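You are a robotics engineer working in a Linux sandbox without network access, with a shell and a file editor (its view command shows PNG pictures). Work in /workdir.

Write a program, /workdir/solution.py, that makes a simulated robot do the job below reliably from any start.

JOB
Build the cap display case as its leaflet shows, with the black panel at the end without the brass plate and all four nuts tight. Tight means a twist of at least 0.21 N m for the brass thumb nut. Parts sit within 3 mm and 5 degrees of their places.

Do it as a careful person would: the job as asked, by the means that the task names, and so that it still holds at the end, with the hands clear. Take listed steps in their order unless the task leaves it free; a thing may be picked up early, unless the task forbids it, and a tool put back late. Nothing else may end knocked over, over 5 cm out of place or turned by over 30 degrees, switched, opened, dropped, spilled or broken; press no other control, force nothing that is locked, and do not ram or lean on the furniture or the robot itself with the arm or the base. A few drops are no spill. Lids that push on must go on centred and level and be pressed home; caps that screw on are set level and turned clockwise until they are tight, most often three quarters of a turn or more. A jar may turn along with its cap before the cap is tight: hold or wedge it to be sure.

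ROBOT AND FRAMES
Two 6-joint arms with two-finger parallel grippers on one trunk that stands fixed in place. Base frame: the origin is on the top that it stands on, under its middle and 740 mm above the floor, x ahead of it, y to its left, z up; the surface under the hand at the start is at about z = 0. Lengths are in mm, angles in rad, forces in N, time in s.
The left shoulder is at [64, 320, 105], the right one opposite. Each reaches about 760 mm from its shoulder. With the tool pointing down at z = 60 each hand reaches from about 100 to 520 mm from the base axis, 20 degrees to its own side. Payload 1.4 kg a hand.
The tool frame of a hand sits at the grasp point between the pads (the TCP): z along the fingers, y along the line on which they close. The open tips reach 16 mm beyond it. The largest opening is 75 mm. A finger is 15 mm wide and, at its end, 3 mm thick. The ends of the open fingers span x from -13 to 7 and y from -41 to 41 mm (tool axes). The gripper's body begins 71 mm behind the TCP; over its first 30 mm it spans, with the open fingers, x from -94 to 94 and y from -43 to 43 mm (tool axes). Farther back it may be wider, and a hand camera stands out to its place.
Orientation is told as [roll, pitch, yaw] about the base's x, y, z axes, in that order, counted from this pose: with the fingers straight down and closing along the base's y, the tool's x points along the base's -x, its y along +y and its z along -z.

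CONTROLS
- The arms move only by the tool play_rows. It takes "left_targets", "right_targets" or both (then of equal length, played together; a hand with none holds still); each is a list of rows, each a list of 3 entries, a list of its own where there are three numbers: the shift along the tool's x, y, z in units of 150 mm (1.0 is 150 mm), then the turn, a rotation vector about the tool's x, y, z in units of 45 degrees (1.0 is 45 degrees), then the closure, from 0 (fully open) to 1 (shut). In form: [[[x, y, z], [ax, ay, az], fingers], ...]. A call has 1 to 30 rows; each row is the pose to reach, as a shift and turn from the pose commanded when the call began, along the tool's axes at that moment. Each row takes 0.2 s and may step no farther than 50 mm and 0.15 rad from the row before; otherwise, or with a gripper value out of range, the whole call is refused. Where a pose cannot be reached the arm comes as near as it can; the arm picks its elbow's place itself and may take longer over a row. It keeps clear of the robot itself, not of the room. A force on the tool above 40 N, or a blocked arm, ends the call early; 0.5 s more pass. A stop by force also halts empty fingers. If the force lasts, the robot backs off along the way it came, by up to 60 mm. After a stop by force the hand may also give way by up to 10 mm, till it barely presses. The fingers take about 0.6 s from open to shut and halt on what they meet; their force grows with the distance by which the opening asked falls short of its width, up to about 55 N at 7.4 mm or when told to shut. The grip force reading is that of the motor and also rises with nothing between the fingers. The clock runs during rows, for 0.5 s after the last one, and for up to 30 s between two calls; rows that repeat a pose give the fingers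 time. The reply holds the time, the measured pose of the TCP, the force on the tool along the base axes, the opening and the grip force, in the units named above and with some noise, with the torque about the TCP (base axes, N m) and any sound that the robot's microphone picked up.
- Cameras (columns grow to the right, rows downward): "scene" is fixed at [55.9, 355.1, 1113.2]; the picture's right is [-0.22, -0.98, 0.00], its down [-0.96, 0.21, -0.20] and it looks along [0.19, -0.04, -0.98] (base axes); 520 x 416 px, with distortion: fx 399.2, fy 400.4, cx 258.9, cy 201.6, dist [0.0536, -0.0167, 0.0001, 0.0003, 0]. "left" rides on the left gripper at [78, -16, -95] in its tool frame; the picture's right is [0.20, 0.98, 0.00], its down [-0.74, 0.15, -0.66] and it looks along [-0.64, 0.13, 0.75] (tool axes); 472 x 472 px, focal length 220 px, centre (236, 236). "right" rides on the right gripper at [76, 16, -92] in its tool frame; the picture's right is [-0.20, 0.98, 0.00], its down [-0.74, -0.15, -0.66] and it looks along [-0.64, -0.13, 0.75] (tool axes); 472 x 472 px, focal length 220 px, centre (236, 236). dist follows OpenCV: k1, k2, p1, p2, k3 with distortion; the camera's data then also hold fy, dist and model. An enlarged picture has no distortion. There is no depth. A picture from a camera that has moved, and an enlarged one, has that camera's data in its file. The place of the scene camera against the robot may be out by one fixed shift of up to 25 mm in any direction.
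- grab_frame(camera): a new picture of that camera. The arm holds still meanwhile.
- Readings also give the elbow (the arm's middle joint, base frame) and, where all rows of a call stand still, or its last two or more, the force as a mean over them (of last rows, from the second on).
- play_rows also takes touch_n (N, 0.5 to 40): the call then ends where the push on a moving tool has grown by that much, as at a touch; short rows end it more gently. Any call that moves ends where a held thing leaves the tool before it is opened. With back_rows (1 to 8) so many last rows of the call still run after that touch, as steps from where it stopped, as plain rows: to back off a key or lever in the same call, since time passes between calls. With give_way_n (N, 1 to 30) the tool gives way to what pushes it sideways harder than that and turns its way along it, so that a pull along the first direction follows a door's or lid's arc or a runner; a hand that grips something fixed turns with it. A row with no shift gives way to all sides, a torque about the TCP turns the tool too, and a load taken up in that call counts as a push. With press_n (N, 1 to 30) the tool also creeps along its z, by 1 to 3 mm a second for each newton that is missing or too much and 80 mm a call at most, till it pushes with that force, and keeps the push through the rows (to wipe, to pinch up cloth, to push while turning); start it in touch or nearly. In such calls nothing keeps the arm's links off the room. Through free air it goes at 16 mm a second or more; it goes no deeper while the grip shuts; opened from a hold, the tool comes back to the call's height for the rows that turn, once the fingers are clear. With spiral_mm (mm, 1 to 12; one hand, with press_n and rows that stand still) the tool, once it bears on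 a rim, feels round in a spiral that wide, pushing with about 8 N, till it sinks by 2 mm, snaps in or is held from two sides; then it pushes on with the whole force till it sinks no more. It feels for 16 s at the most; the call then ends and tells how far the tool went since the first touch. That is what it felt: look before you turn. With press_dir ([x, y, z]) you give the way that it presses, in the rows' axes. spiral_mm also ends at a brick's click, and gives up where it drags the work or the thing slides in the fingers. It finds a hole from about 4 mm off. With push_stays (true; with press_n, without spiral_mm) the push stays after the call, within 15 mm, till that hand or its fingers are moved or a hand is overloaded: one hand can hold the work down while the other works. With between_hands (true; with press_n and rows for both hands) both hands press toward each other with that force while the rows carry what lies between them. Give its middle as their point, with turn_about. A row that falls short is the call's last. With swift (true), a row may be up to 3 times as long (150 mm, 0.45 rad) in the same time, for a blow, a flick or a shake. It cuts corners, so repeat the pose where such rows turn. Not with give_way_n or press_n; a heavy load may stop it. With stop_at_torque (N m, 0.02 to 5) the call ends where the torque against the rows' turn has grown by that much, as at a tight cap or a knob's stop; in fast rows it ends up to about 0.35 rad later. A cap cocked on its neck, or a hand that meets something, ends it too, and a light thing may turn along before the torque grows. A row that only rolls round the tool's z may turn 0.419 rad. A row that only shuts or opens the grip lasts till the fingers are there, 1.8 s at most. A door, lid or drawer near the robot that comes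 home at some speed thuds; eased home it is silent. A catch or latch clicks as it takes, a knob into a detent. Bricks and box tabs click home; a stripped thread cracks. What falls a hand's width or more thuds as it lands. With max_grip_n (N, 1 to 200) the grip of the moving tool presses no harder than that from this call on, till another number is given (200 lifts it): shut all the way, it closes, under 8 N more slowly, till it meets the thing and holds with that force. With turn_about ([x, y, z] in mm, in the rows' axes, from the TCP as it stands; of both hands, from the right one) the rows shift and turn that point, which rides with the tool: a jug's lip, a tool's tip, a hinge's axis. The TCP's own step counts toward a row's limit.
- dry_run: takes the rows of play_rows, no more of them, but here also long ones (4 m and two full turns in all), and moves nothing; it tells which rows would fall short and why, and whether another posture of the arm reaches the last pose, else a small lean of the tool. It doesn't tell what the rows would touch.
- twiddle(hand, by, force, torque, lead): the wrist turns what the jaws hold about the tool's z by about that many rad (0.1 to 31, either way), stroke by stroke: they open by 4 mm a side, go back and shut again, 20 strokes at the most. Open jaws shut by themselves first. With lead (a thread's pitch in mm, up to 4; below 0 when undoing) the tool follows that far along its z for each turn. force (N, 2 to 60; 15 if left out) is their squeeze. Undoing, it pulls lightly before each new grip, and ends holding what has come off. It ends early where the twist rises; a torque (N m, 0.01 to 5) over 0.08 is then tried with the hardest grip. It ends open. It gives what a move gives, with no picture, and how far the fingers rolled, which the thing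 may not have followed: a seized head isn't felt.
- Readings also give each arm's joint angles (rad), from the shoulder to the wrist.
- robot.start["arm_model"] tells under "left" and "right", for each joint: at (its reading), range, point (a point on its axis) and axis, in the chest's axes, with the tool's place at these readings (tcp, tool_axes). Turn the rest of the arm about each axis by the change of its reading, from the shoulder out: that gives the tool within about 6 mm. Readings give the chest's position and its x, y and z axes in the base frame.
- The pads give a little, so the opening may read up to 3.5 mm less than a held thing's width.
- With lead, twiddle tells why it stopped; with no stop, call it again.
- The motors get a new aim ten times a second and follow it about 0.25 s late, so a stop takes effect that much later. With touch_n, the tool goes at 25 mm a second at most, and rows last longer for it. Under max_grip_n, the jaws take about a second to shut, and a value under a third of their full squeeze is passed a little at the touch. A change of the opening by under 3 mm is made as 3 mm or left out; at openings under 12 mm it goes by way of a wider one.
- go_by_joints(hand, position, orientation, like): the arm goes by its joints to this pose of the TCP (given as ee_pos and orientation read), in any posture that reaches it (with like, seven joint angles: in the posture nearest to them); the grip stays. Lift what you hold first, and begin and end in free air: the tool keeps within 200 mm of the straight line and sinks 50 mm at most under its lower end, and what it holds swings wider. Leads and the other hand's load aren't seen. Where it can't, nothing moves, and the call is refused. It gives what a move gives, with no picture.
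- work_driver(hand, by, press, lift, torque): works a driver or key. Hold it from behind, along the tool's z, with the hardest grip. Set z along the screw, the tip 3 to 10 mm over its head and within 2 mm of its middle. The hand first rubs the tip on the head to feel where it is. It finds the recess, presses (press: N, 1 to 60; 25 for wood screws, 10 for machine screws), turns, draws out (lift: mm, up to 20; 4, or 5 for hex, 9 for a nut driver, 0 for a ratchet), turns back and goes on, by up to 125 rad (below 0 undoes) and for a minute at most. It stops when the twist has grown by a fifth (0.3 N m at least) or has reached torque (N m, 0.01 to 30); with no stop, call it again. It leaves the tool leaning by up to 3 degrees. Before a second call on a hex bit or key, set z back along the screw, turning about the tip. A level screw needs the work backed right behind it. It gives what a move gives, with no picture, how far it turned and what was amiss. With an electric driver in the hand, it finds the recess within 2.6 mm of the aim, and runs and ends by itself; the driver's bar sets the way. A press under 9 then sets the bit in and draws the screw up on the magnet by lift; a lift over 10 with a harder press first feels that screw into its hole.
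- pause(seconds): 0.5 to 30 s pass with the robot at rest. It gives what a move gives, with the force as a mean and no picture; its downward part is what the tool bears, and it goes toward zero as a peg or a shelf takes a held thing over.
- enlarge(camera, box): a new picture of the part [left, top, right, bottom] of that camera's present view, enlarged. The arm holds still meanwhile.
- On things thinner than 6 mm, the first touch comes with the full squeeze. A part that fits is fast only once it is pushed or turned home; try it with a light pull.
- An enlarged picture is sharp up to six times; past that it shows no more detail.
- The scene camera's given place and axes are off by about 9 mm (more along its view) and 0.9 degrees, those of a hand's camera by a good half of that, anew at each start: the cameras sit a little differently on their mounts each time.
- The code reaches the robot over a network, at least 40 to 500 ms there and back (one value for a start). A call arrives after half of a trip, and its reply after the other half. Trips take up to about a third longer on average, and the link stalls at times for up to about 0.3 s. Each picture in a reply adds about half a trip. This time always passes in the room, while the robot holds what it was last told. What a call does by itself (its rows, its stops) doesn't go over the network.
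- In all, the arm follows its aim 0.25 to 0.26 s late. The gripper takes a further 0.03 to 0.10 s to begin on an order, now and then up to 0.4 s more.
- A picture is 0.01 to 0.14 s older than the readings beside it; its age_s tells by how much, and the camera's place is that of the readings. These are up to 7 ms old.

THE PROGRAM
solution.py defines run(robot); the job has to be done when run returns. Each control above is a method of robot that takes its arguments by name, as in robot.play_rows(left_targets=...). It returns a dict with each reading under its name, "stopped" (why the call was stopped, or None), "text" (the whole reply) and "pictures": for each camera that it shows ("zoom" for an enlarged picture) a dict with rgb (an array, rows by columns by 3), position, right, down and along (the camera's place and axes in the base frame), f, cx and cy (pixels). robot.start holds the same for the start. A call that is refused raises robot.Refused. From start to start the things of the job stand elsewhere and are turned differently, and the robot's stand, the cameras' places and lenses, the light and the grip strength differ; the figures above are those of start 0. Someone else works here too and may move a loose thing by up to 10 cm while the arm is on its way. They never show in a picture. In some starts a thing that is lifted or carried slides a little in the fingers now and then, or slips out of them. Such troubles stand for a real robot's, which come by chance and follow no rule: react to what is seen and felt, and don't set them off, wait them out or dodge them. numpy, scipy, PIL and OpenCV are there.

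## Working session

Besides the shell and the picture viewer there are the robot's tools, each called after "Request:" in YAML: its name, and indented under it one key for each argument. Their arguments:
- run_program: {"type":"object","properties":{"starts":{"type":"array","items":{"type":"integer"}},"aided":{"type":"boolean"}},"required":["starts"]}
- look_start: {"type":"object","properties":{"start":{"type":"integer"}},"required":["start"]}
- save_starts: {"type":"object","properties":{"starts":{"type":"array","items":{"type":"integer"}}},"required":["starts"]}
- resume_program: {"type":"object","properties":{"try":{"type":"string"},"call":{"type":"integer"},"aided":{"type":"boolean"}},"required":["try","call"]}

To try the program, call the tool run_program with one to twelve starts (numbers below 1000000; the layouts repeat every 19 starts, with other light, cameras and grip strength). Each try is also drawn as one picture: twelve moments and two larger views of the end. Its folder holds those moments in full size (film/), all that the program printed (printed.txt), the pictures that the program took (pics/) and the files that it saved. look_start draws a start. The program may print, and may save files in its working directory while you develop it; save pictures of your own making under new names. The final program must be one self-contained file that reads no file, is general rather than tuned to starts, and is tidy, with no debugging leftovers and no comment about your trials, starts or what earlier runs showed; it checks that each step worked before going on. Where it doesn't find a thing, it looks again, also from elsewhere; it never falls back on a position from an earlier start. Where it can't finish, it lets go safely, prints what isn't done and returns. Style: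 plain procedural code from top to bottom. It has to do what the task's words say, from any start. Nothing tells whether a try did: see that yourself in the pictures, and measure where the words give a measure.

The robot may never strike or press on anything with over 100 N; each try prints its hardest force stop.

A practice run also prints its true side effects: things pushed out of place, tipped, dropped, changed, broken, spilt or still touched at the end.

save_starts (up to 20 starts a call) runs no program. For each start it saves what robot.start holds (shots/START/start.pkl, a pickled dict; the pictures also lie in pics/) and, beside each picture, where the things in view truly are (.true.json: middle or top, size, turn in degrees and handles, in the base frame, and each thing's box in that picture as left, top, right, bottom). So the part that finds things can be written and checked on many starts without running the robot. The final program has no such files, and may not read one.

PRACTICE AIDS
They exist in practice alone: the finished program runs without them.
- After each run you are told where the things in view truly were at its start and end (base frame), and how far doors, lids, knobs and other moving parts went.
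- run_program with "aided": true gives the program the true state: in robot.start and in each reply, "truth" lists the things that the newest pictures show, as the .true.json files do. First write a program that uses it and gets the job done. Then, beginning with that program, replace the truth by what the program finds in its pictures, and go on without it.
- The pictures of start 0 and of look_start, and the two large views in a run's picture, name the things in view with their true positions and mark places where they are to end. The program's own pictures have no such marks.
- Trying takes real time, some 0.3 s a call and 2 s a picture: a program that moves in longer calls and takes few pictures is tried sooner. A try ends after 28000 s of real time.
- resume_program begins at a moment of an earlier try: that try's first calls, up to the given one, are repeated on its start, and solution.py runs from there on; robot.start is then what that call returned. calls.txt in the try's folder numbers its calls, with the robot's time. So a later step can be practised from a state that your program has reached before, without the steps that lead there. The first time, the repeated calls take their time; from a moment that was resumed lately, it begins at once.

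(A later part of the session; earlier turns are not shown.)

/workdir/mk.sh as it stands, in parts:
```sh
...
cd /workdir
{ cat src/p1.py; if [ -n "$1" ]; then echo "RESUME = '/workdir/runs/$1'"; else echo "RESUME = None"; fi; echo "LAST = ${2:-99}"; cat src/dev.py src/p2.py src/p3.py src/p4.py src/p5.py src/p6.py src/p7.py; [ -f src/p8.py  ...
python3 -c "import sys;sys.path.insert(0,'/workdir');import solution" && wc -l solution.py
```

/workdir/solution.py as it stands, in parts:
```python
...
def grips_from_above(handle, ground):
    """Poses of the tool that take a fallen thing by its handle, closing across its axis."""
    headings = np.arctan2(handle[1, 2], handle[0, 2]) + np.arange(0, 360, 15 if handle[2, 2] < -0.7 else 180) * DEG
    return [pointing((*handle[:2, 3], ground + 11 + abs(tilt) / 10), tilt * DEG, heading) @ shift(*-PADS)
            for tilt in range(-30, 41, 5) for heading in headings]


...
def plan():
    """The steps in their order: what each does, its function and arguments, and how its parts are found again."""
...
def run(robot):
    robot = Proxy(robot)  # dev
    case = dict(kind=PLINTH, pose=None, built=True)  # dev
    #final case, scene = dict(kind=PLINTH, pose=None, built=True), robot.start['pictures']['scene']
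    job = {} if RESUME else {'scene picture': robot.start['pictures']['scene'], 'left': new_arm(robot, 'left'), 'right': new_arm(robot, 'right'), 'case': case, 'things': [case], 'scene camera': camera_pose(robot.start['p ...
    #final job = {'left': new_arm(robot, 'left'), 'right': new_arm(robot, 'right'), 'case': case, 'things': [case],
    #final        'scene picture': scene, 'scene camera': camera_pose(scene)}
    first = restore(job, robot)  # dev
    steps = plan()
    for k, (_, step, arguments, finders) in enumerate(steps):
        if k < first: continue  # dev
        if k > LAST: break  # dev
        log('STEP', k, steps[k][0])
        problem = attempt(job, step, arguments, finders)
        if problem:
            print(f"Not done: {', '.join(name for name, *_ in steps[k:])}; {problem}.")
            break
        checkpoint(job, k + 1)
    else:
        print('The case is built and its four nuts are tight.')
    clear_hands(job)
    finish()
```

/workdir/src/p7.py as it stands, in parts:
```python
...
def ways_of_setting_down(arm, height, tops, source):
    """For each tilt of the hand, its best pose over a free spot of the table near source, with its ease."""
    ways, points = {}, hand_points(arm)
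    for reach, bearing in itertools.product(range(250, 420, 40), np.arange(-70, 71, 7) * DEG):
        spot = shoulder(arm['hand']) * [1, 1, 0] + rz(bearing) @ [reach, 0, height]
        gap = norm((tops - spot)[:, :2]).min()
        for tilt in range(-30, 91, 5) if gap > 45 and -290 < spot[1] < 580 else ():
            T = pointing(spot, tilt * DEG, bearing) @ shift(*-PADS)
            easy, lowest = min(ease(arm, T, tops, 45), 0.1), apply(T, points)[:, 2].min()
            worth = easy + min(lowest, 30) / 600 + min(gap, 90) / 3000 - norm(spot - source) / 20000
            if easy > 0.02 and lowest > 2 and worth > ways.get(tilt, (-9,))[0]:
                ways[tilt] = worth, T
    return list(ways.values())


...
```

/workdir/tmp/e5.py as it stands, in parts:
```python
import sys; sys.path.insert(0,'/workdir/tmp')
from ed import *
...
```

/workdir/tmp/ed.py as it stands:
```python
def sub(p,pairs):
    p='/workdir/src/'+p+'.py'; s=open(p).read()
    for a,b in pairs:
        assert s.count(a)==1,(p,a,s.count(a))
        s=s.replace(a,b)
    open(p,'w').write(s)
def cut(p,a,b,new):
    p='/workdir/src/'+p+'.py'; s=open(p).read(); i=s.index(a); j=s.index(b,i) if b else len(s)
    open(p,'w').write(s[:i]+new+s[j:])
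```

```bash
cd /workdir; cat > tmp/e6.py <<'E'
import sys; sys.path.insert(0,'/workdir/tmp')
from ed import *
sub('p7',[("for tilt in range(-30, 41, 5) for heading in headings]","for tilt in range(-35, 41, 5) for heading in headings]"),
("lowest > 2 and","lowest > 6 and")])
sub('p9',[("""    steps = plan()
""","""    steps = plan()
    exec(PRE)  # dev
""")])
E
python3 tmp/e6.py; sed -i 's|echo "LAST = ${2:-99}";|echo "LAST = ${2:-99}"; echo "PRE = \\"$3\\"";|' mk.sh; cat mk.sh; ./mk.sh 035_start43/state3.pkl 3 "find_nuts(job)"; grep -n "^PRE\|^LAST" solution.py; grep CHECKPOINT runs/035_start43/out.txt runs/035_start55/out.txt
```

```text
#!/bin/bash
# usage: mk.sh [state.pkl to resume from] [last step]
cd /workdir
{ cat src/p1.py; if [ -n "$1" ]; then echo "RESUME = '/workdir/runs/$1'"; else echo "RESUME = None"; fi; echo "LAST = ${2:-99}"; echo "PRE = \"$3\""; cat src/dev.py src/p2.py src/p3.py src/p4.py src/p5.py src/p6.py src/p7.py; [ -f src/p8.py ] && cat src/p8.py; cat src/p9.py; } > solution.py
python3 -c "import sys;sys.path.insert(0,'/workdir');import solution" && wc -l solution.py
2181 solution.py
165:LAST = 3
166:PRE = "find_nuts(job)"
runs/035_start43/out.txt:[178] CHECKPOINT 1 real 175 s
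runs/035_start43/out.txt:[481] CHECKPOINT 2 real 439 s
runs/035_start43/out.txt:[784] CHECKPOINT 3 real 707 s
runs/035_start43/out.txt:[822] CHECKPOINT 4 real 738 s
runs/035_start43/out.txt:[956] CHECKPOINT 5 real 823 s
runs/035_start43/out.txt:[1007] CHECKPOINT 6 real 862 s
runs/035_start43/out.txt:[1066] CHECKPOINT 7 real 935 s
runs/035_start43/out.txt:[1129] CHECKPOINT 8 real 1016 s
runs/035_start43/out.txt:[1180] CHECKPOINT 9 real 1078 s
runs/035_start43/out.txt:[1229] CHECKPOINT 10 real 1139 s
runs/035_start43/out.txt:[1305] CHECKPOINT 11 real 1212 s
runs/035_start43/out.txt:[1381] CHECKPOINT 12 real 1294 s
runs/035_start43/out.txt:[1454] CHECKPOINT 13 real 1376 s
runs/035_start43/out.txt:[1523] CHECKPOINT 14 real 1439 s
runs/035_start43/out.txt:[1574] CHECKPOINT 15 real 1492 s
runs/035_start43/out.txt:[1588] CHECKPOINT 16 real 1505 s
runs/035_start55/out.txt:[188] CHECKPOINT 1 real 145 s
runs/035_start55/out.txt:[484] CHECKPOINT 2 real 397 s
runs/035_start55/out.txt:[563] CHECKPOINT 3 real 480 s
runs/035_start55/out.txt:[608] CHECKPOINT 4 real 528 s
runs/035_start55/out.txt:[752] CHECKPOINT 5 real 647 s
runs/035_start55/out.txt:[801] CHECKPOINT 6 real 696 s
runs/035_start55/out.txt:[864] CHECKPOINT 7 real 769 s
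```

Request:
resume_program:
  try: "035_start43"
  call: 784

```text
start 43: the program ran to its end; ended at 5957 s after 2357 calls; force stops 0; side effects: none; picture: runs/036_start43/film.png
truly, at the start (base frame, mm): case plinth middle [306.0, 211.0, 79.0], turned -93.0 degrees; slotted post middle [208.0, 630.0, 76.0], turned -102.0 degrees; slotted post middle [270.0, 617.0, 76.0], turned -102.0 degrees; slotted post middle [195.0, 567.0, 76.0], turned -102.0 degrees; slotted post middle [257.0, 554.0, 76.0], turned -102.0 degrees; short panel middle [347.0, 379.0, 67.0], turned 3.0 degrees; back panel middle [345.0, 411.0, 67.0], turned 3.0 degrees; long panel middle [343.0, 448.0, 67.0], turned 3.0 degrees; long panel middle [341.0, 486.0, 67.0], turned 3.0 degrees; cap block middle [596.0, 588.0, 41.0], turned -102.0 degrees; case lid middle [352.0, -44.0, 14.0], turned -90.0 degrees; brass thumb nut middle [319.0, -300.0, 7.0], turned 172.0 degrees; brass thumb nut middle [302.0, -245.0, 7.0], turned 147.0 degrees; brass thumb nut middle [451.0, -296.0, 7.0], turned -11.0 degrees; brass thumb nut middle [502.0, -217.0, 7.0], turned 62.0 degrees; button tin middle [388.0, -425.0, 13.0], turned -90.0 degrees
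truly, at the end (base frame, mm): case plinth middle [306.0, 211.0, 79.0], turned -93.0 degrees; slotted post middle [208.0, 630.0, 76.0], turned -102.0 degrees; slotted post middle [270.0, 617.0, 76.0], turned -102.0 degrees; slotted post middle [195.0, 567.0, 76.0], turned -102.0 degrees; slotted post middle [257.0, 554.0, 76.0], turned -102.0 degrees; short panel middle [347.0, 379.0, 67.0], turned 3.0 degrees; back panel middle [345.0, 411.0, 67.0], turned 3.0 degrees; long panel middle [343.0, 448.0, 67.0], turned 3.0 degrees; long panel middle [341.0, 486.0, 67.0], turned 3.0 degrees; cap block middle [596.0, 588.0, 41.0], turned -102.0 degrees; case lid middle [352.0, -44.0, 14.0], turned -90.0 degrees; brass thumb nut middle [292.0, -91.0, 10.0], turned 172.0 degrees; brass thumb nut middle [295.0, 2.0, 10.0], turned 155.0 degrees; brass thumb nut middle [336.0, -270.0, 7.0], turned 160.0 degrees; cotton reel middle [235.0, -500.0, 21.0], turned 90.0 degrees; measuring tape middle [305.0, -425.0, 11.0], turned -90.0 degrees
Not done: sliding the lid aside, setting the plinth ready, the cap block, post 1, post 2, post 3, post 4, the short panel, the black panel, long panel 1, long panel 2, the lid, finding the closed case, nut 1, nut 2, nut 3, nut 4; the arm was stopped in row 20 (right hand): the held thing left the tool; the commanded pose is now the measured one.
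calls 3141 real 2375
```

```bash
cd /workdir; grep -v "locate\|collar" runs/036_start43/out.txt | cut -c1-200 | head -120
```

```text
[822] STEP 3 sliding the lid aside
[822] TURN right -1.80 from [413.03 -92.43  18.5 ] [-0. -0. -1.] tilt 35 to [ 426.29 -255.01   18.43] [ 0.9   0.11 -0.42] tilt 30
[828] hover nut [413.6 -91.8  18.5] d [-0. -0.  0.] [ 0.7 -0.4 -0. ] yaw -84.9 lean [-0.1 -0.1] agree 0.67 
[831] gripped 25.2 [ 0.05  0.29  0.06  0.39 -1.08  1.56]
[832] lifted [-1.71  1.03 -3.5 ] [ 0.4 -1.6 -1.7] 25.2
[832] low way
[837] lower 8.6 [[-0.4, -1.3, 8.6]] [0.3 0.3 1.2] 25.2
[838] lower -0.8 [[-0.2, -1.3, -0.8]] [0.2 0.  0.2] 25.2
[880] TURN right -1.80 from [ 445.04 -255.44   15.13] [ 0. -0. -1.] tilt 35 to [ 426.67 -254.98   18.27] [ 0.9   0.11 -0.42] tilt 30
[886] hover nut [ 444.7 -252.8   15.2] d [ 0. -0.  0.] [-0.1 -2.7 -0. ] yaw 32.5 lean [ 0. -0.] agree 0.70 
[889] gripped 24.8 [ 0.07  0.23  0.15  1.48 -0.36  0.27]
[890] lifted [-0.63  1.42 -2.65] [-0.3 -0.4 -1.8] 24.8
[890] low way
[895] lower 9.1 [[-1.2, 1.5, 9.1]] [ 0.  -0.1 -0.4] 24.8
[896] lower -0.8 [[-0.9, 1.3, -0.8]] [ 0.7 -0.1  0.6] 24.8
[949] SURVEY nut 10 [ 281.55  541.55 -129.45  130.55   -1.32] (0, 147.2, 24.0)
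[980] TURN right -1.80 from [ 444.35 -252.54   17.16] [ 0. -0. -1.] tilt 35 to [ 424.85 -255.2    19.12] [ 0.9   0.11 -0.42] tilt 30
[986] hover nut [ 445.2 -250.7   17.1] d [-0. -0. -0.] [ 1.2 -1.6  0. ] yaw 126.1 lean [ 0. -0.] agree 0.72 
[989] gripped 25.2 [-0.07  0.25  0.17  0.77  0.44  0.86]
[990] lifted [-0.36  1.29 -2.65] [ 0.5  0.2 -0.7] 25.2
[990] low way
[995] lower 8.0 [[-1.0, -0.1, 8.0]] [0.3 0.1 1.2] 25.2
[996] lower -0.0 [[0.5, 0.7, -0.0]] [ 0.4 -0.5  0. ] 25.2
[1040] TURN right -1.80 from [ 446.87 -250.72   13.24] [-0.  0. -1.] tilt 35 to [ 428.38 -254.77   17.47] [ 0.9   0.11 -0.42] tilt 30
[1045] hover nut [ 447.  -251.    13.3] d [ 0.  0. -0.] [ 0.1  0.3 -0.1] yaw 33.9 lean [-0.  0.] agree 0.71 
[1048] gripped 26.9 [ 0.02  0.14  0.08 -0.44 -0.55  0.33]
[1049] lifted [-1.81 -0.64 -3.89] [ 0.5 -1.  -0.7] 26.9
[1049] low way
[1054] lower 8.3 [[0.1, -1.4, 8.3]] [ 0.3 -0.4  0. ] 26.9
[1055] lower 0.8 [[1.3, -1.2, 0.8]] [-0.5  1.5  2.8] 26.9
[1097] TURN right -1.80 from [ 450.65 -253.68   16.68] [ 0.  0. -1.] tilt 35 to [ 425.28 -255.15   18.92] [ 0.9   0.11 -0.42] tilt 30
[1103] hover nut [ 451.8 -251.7   16.7] d [0. 0. 0.] [ 1.2 -1.9  0. ] yaw -40.3 lean [0. 0.] agree 0.81 
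[1106] gripped 26.7 [ 0.42  0.3   0.04 -0.04 -0.85 -0.53]
[1107] lifted [ 0.1   0.82 -3.16] [ 0.4 -0.8 -1.4] 26.7
[1107] low way
[1112] lower 8.5 [[-0.9, 0.0, 8.5]] [ 2.   0.2 -0.7] 26.7
[1113] lower 0.3 [[-0.1, 0.1, 0.3]] [-0.1  0.7  1.7] 26.7
[1155] TURN right -1.80 from [ 448.41 -254.13   13.71] [ 0. -0. -1.] tilt 35 to [ 427.95 -254.82   17.67] [ 0.9   0.11 -0.42] tilt 30
[1161] hover nut [ 447.6 -254.5   13.8] d [-0. -0.  0.] [-0.8  0.2 -0.1] yaw 145.9 lean [ 0. -0.] agree 0.68 
[1166] gripped 26.9 [-0.06  0.02 -0.05 -1.33 -0.96  1.25]
[1167] lifted [-0.63 -0.6  -6.04] [-0.6  0.2 -1.4] 26.9
[1167] low way
[1172] lower 8.5 [[-1.2, 0.1, 8.5]] [-0.3  0.4 -0.1] 26.9
[1173] lower 0.1 [[-0.0, 0.3, 0.1]] [-0.1  0.   0.9] 26.9
[1214] TURN right -1.80 from [ 448.85 -252.8    14.71] [-0.  0. -1.] tilt 35 to [ 427.06 -254.93   18.09] [ 0.9   0.11 -0.42] tilt 30
[1220] hover nut [ 449.3 -252.6   14.8] d [ 0.  0. -0.] [ 0.5 -0.2 -0.1] yaw -11.9 lean [0. 0.] agree 0.78 
[1223] gripped 25.2 [ 0.17  0.2   0.05  0.32 -0.31  0.39]
[1224] STOPPED play_rows stopped in row 8 (right hand): the held thing left the tool; the commanded pose is now the measured one
[1225] TROUBLE the arm was stopped in row 8 (right hand): the held thing left the tool; the commanded pose is now the measured one
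[1281] TURN right -1.80 from [ 452.56 -254.15   14.79] [ 0.  0. -1.] tilt 35 to [ 426.98 -254.94   18.12] [ 0.9   0.11 -0.42] tilt 30
[1286] hover nut [ 453.3 -254.8   14.8] d [ 0.  0. -0.] [ 0.6  0.7 -0.1] yaw -171.9 lean [0. 0.] agree 0.81 
[1289] gripped 25.0 [-0.03  0.17 -0.02 -0.78  0.43  0.21]
[1290] lifted [-0.67  0.59 -3.06] [-0.3 -0.5 -1.6] 25.0
[1290] low way
[1296] lower 6.3 [[-0.5, -1.8, 6.3]] [-0.1  0.   0.4] 25.0
[1297] lower 1.6 [[1.4, -1.5, 1.6]] [-0.8  0.5  2.2] 25.0
[1342] TURN right -1.80 from [ 447.11 -255.1    13.58] [ 0. -0. -1.] tilt 35 to [ 428.07 -254.81   17.61] [ 0.9   0.11 -0.42] tilt 30
[1348] hover nut [ 447.6 -253.6   13.7] d [0. 0. 0.] [ 0.7 -1.4 -0.1] yaw 110.2 lean [ 0. -0.] agree 0.75 
[1351] gripped 24.8 [ 0.21 -0.05 -0.03 -0.04 -0.66 -0.65]
[1352] lifted [-0.39  0.79 -0.95] [-0.5  0.7 -0.3] 24.8
[1352] low way
[1357] lower 7.7 [[0.3, -1.6, 7.7]] [0.4 1.1 0.5] 24.8
[1358] lower 3.1 [[2.4, -1.7, 3.1]] [-0.6 -0.1  2.6] 24.8
[1399] TURN right -1.81 from [ 447.54 -255.05   14.07] [-0. -0. -1.] tilt 35 to [ 427.63 -254.86   17.82] [ 0.9   0.11 -0.42] tilt 30
[1405] hover nut [ 447.4 -254.8   14.1] d [ 0.  0. -0.] [-0.1 -0.3 -0.1] yaw -41.9 lean [-0. -0.] agree 0.77 
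[1409] gripped 25.2 [-0.02  0.1   0.06  0.04  0.6   1.48]
[1410] lifted [-1.7  -1.3  -4.14] [-0.6  0.1 -0.8] 25.2
[1410] low way
[1415] lower 8.5 [[-0.9, 0.9, 8.5]] [ 0.5  0.9 -0.1] 25.2
[1416] lower -1.0 [[-1.2, 0.7, -1.0]] [0.2 0.7 0.6] 25.2
[1456] TURN right -1.82 from [ 444.11 -252.32   14.06] [ 0. -0. -1.] tilt 35 to [ 427.64 -254.86   17.81] [ 0.9   0.11 -0.42] tilt 30
[1462] hover nut [ 444.3 -250.7   14.1] d [ 0.  0. -0.] [ 0.3 -1.6 -0.1] yaw 37.8 lean [ 0. -0.] agree 0.72 
[1465] gripped 26.7 [-0.01  0.07  0.04 -0.74  0.41 -0.53]
[1466] lifted [-1.68  0.28 -1.82] [-0.3 -0.4 -0.7] 26.7
[1466] low way
[1471] lower 8.0 [[-1.0, -1.3, 8.0]] [0.3 0.4 0.8] 26.7
[1472] lower 1.6 [[0.8, -1.1, 1.6]] [-0.5 -0.4  1.8] 26.7
[1514] TURN right -1.81 from [ 447.57 -257.02   14.06] [ 0. -0. -1.] tilt 35 to [ 427.64 -254.86   17.82] [ 0.9   0.11 -0.42] tilt 30
[1520] hover nut [ 447.8 -256.4   14.1] d [ 0.  0. -0.] [ 0.4 -0.6 -0.1] yaw 110.4 lean [ 0. -0.] agree 0.73 
[1527] gripped 26.5 [-0.08  0.06  0.06 -0.06 -0.87 -0.82]
[1528] lifted [ 0.09  0.74 -2.9 ] [-0.9 -0.9 -1.5] 26.5
[1528] low way
[1534] lower 6.6 [[-0.4, -1.9, 6.6]] [ 0.1 -0.3  0.7] 26.5
[1535] lower 1.4 [[1.7, -1.4, 1.4]] [-0.2 -0.6  3.8] 26.5
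[1578] TURN right -1.82 from [ 449.67 -252.24   14.05] [ 0. -0. -1.] tilt 35 to [ 427.65 -254.86   17.81] [ 0.9   0.11 -0.42] tilt 30
[1584] hover nut [ 449.  -252.8   14.1] d [ 0.  0. -0.] [-0.7  0.4 -0.1] yaw 145.6 lean [ 0. -0.] agree 0.80 
[1587] gripped 25.2 [ 0.16  0.22  0.04  0.66 -0.49  0.44]
[1588] lifted [-0.38 -0.96 -3.22] [ 0.1  0.1 -1.8] 25.2
[1588] low way
[1593] lower 7.7 [[-0.0, 0.8, 7.7]] [-0.3 -0.2 -0.2] 25.2
[1594] lower -1.2 [[-0.2, 0.5, -1.2]] [-0.8  0.6  2.2] 25.2
[1637] TURN right -1.80 from [ 447.43 -250.63   13.33] [ 0.  0. -1.] tilt 35 to [ 428.29 -254.78   17.51] [ 0.9   0.11 -0.42] tilt 30
[1642] hover nut [ 445.3 -250.8   13.4] d [-0. -0.  0.] [-2.2 -0.1 -0.1] yaw -171.2 lean [0. 0.] agree 0.71 
[1646] gripped 25.0 [0.1  0.07 0.09 1.24 0.15 0.43]
[1647] lifted [-1.08  0.99 -5.22] [-0.5  0.3 -1. ] 25.0
[1647] low way
[1652] lower 8.7 [[-0.2, -1.2, 8.7]] [-0.6  0.1 -0.3] 25.0
[1653] lower -0.8 [[0.5, -0.4, -0.8]] [-0.6 -0.8  0.6] 25.0
[1695] TURN right -1.80 from [ 447.42 -253.45   14.69] [-0. -0. -1.] tilt 35 to [ 427.07 -254.93   18.08] [ 0.9   0.11 -0.42] tilt 30
[1701] hover nut [ 446.9 -253.2   14.7] d [ 0.  0. -0.] [-0.4 -0.3 -0. ] yaw -149.3 lean [-0. -0.] agree 0.74 
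[1704] gripped 25.2 [ 0.01 -0.06  0.09 -0.43 -0.69  1.1 ]
[1705] lifted [-0.52 -0.56 -3.7 ] [ 0.9  0.1 -0.6] 25.2
[1705] low way
[1710] lower 7.8 [[-1.1, -1.2, 7.8]] [0.7 0.3 0.7] 25.2
[1711] lower -0.8 [[-0.8, -1.2, -0.8]] [ 0.5 -0.1 -0.2] 25.2
[1752] TURN right -1.81 from [ 442.83 -254.36   15.16] [ 0. -0. -1.] tilt 35 to [ 426.65 -254.98   18.28] [ 0.9   0.11 -0.42] tilt 30
[1758] hover nut [ 442.2 -252.9   15.2] d [ 0. -0.  0.] [-0.3 -1.5 -0. ] yaw 54.0 lean [ 0. -0.] agree 0.70 
[1761] gripped 25.2 [ 0.34  0.23  0.36  0.   -0.1   1.42]
[1762] lifted [-0.5   0.93 -2.72] [ 0.4 -0.9 -0.9] 25.2
[1762] low way
[1767] lower 8.5 [[-0.1, 0.7, 8.5]] [ 1.3 -0.8  0.2] 25.2
[1768] lower -0.6 [[-0.0, 0.6, -0.6]] [ 0.4 -1.1  0.6] 25.2
[1808] TURN right -1.80 from [ 448.07 -253.53   12.07] [ 0. -0. -1.] tilt 35 to [ 429.43 -254.64   16.97] [ 0.9   0.11 -0.42] tilt 30
[1814] hover nut [ 445.6 -251.3   12.2] d [ 0. -0.  0.] [-2.2 -2.5 -0.1] yaw 123.0 lean [ 0. -0.] agree 0.63 
[1819] gripped 26.4 [-0.   -0.06  0.34 -1.12 -0.06  2.26]
[1820] lifted [ 0.14  0.38 -2.14] [ 0.2  0.5 -1.7] 26.4
[1820] low way
[1825] lower 9.3 [[0.6, 1.5, 9.3]] [ 0.4 -0.2  0.7] 26.4
[1826] lower -1.4 [[1.0, 1.1, -1.4]] [-0.1 -0.5 -0.4] 26.4
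[1868] TROUBLE the nut does not stay upright
```

View /workdir/runs/036_start43/film.png

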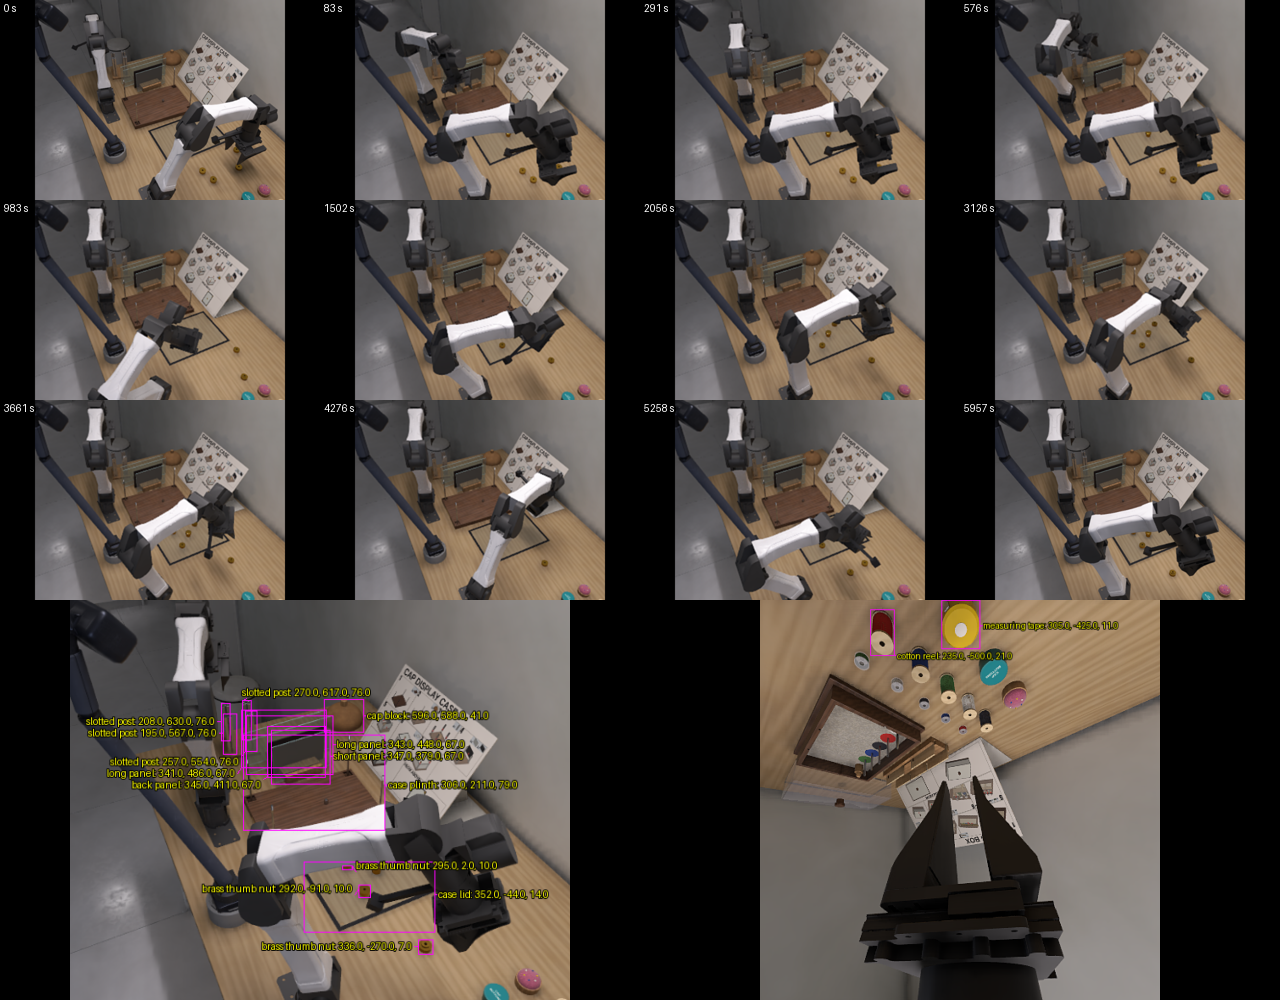

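```bash
cd /workdir; ls; wc -l src/*; cat mk.sh; cat src/p7*.py
```

```text
__pycache__
an0.py
an1.py
an2.py
an3.py
final.py
kin0.py
lab.py
mk.sh
mkfinal.py
mont.py
old
pics
runs
shots
solution.py
src
src_old1
src_old2
src_old3
src_old4
src_old5
start0
tmp
    75 src/dev.py
    30 src/e1.py
    26 src/e2.py
    32 src/e3.py
    36 src/e4.py
    82 src/kin.py
   163 src/p1.py
   260 src/p2.py
   235 src/p3.py
   199 src/p4.py
    61 src/p5.py
   214 src/p6.py
   103 src/p7.py
   435 src/p8.py
   433 src/p9.py
    63 src/s1.py
  2447 total
#!/bin/bash
# usage: mk.sh [state.pkl to resume from] [last step]
cd /workdir
{ cat src/p1.py; if [ -n "$1" ]; then echo "RESUME = '/workdir/runs/$1'"; else echo "RESUME = None"; fi; echo "LAST = ${2:-99}"; echo "PRE = \"$3\""; cat src/dev.py src/p2.py src/p3.py src/p4.py src/p5.py src/p6.py src/p7.py; [ -f src/p8.py ] && cat src/p8.py; cat src/p9.py; } > solution.py
python3 -c "import sys;sys.path.insert(0,'/workdir');import solution" && wc -l solution.py
# ---------------------------------------------------------------- choosing a grasp

def room(arm, T, tops):
    """How far the hand's camera and carriage stay from things that stand as high as tops."""
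    side = SIDE[arm['hand']]
    balls = np.vstack([[(85, -17.5 * side, -103), (55, -8 * side, -120)], corners((-75, -10), (-32, 0, 32), (-75,))])
    gaps = apply(T, balls)[:, None] - tops
    gaps[..., 2] = np.maximum(gaps[..., 2], 0)
    return norm(gaps).min() - 20


def finger_room(T, opening, tops):
    """How far the open fingertips stay from things that stand higher than they are."""
    tips = apply(T, corners((-3,), (-opening / 2 - 2, opening / 2 + 2), (12,)))
    return norm((tips[:, None] - tops[tops[:, 2] > tips[0, 2]])[..., :2]).min(initial=99) - 9


def ease(arm, T, tops, drop):
    """How easily the hand stays at T and rises straight from there; negative where it can't."""
    return min(min(leeway(arm, up(part * drop) @ T) for part in (0, 0.5, 1)), (room(arm, T, tops) - 4) / 80, 0.3)


def ease_of_taking(arm, kind, T, tops, lift):
    return min(ease(arm, T, tops, lift), finger_room(T, kind['opening'], tops) / 25)


def pivoted(T, angle):
    """The tool turned about the line on which its pads close, toward upright."""
    return T @ shift(*PADS) @ pose(ry(angle)) @ shift(*-PADS)


def best_pivot(arm, T, tops, drop):
    """The ease of coming down by drop to T with the hand pivoted on its post as suits best, and that angle."""
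    angles = np.arange(0, 41, 8) * DEG
    return max((min(ease(arm, pivoted(T, angle), tops, drop), 0.1) - angle / 50, angle) for angle in angles)


def ease_of_putting(arm, kind, T, tops, drop):
    """The ease of coming down to T.  On a post the hand may pivot for the second and the last third of the way."""
    straight, third = ease(arm, T, tops, drop), drop / 3
    if kind is not POST or straight > 0.08:
        return straight
    first = ease(arm, up(2 * third) @ T, tops, third)
    return min(first, *(best_pivot(arm, up(low) @ T, tops, third)[0] for low in (third, 0))) if first > 0 else first


def choose_grasp(arm, kind, place, seat, tops, lift, drop):
    """The best way to take a thing from place and put it at seat: its ease, the grasp, and the seat turned
    by the thing's symmetry.  The hand rises straight by lift at the one and comes down by drop at the other.
    The arm's whim lets it choose another way that is nearly as good."""
    best = -9, None, None
    for grasp in kind['grasps']:
        x, y, z = apply(grasp, PADS)
        price = 0.06 * np.arccos(-grasp[2, 2]) + np.hypot(x, y) / 2000 + (z - kind['box'][:, 2].max()) / 800
        taking = ease_of_taking(arm, kind, place @ grasp, tops, lift) - price
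        for k in range(kind['fold'] if taking > best[0] else 0):
            turned = seat @ flat(0, 0, 2 * np.pi * k / kind['fold'])
            putting = ease_of_putting(arm, kind, turned @ grasp, tops, drop) - price
            worth = min(taking, putting) + 0.02 * (max(taking, putting) - 0.3)
            worth -= max(worth, 0) * arm['whim'] * arm['dice'].random()
            if worth > best[0]:
                best = worth, grasp, turned
    return best




def grips_from_above(handle, ground):
    """Poses of the tool that take a fallen thing by its handle, closing across its axis."""
    headings = np.arctan2(handle[1, 2], handle[0, 2]) + np.arange(0, 360, 15 if handle[2, 2] < -0.7 else 180) * DEG
    return [pointing((*handle[:2, 3], ground + 11 + abs(tilt) / 10), tilt * DEG, heading) @ shift(*-PADS)
            for tilt in range(-35, 41, 5) for heading in headings]


def ways_of_setting_down(arm, height, tops, source):
    """For each tilt of the hand, its best pose over a free spot of the table near source, with its ease."""
    ways, points = {}, hand_points(arm)
    for reach, bearing in itertools.product(range(250, 420, 40), np.arange(-70, 71, 7) * DEG):
        spot = shoulder(arm['hand']) * [1, 1, 0] + rz(bearing) @ [reach, 0, height]
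        gap = norm((tops - spot)[:, :2]).min()
        for tilt in range(-30, 91, 5) if gap > 45 and -290 < spot[1] < 580 else ():
            T = pointing(spot, tilt * DEG, bearing) @ shift(*-PADS)
            easy, lowest = min(ease(arm, T, tops, 45), 0.1), apply(T, points)[:, 2].min()
            worth = easy + min(lowest, 30) / 600 + min(gap, 90) / 3000 - norm(spot - source) / 20000
            if easy > 0.02 and lowest > 6 and worth > ways.get(tilt, (-9,))[0]:
                ways[tilt] = worth, T
    return list(ways.values())


def choose_turn(arm, thing, ground, tops):
    """The best way to turn a fallen thing toward upright: its worth, the grasp, and the thing's pose as it is let go."""
    kind, best = thing['kind'], (-9, None, None)
    height, enough = kind['set_down']
    ways = ways_of_setting_down(arm, height, tops, thing['pose'][:3, 3])
    for handle in thing['pose'] @ kind['handles']:
        for grip in grips_from_above(handle, ground):
            taking = min(ease_of_taking(arm, kind, grip, tops, 45), 0.1) * (1 - arm['whim'] * arm['dice'].random())
            for putting, T in ways if taking > 0.01 else ():
                lean = np.arccos(np.clip((T @ inv(grip) @ handle)[2, 2], -1, 1))
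                worth = taking + putting - max(lean, enough) - np.arccos(-grip[2, 2]) / 20
                if worth > best[0] and (kind is NUT or lean < enough):
                    best = worth, inv(thing['pose']) @ grip, T @ inv(grip) @ thing['pose']
    return best
```

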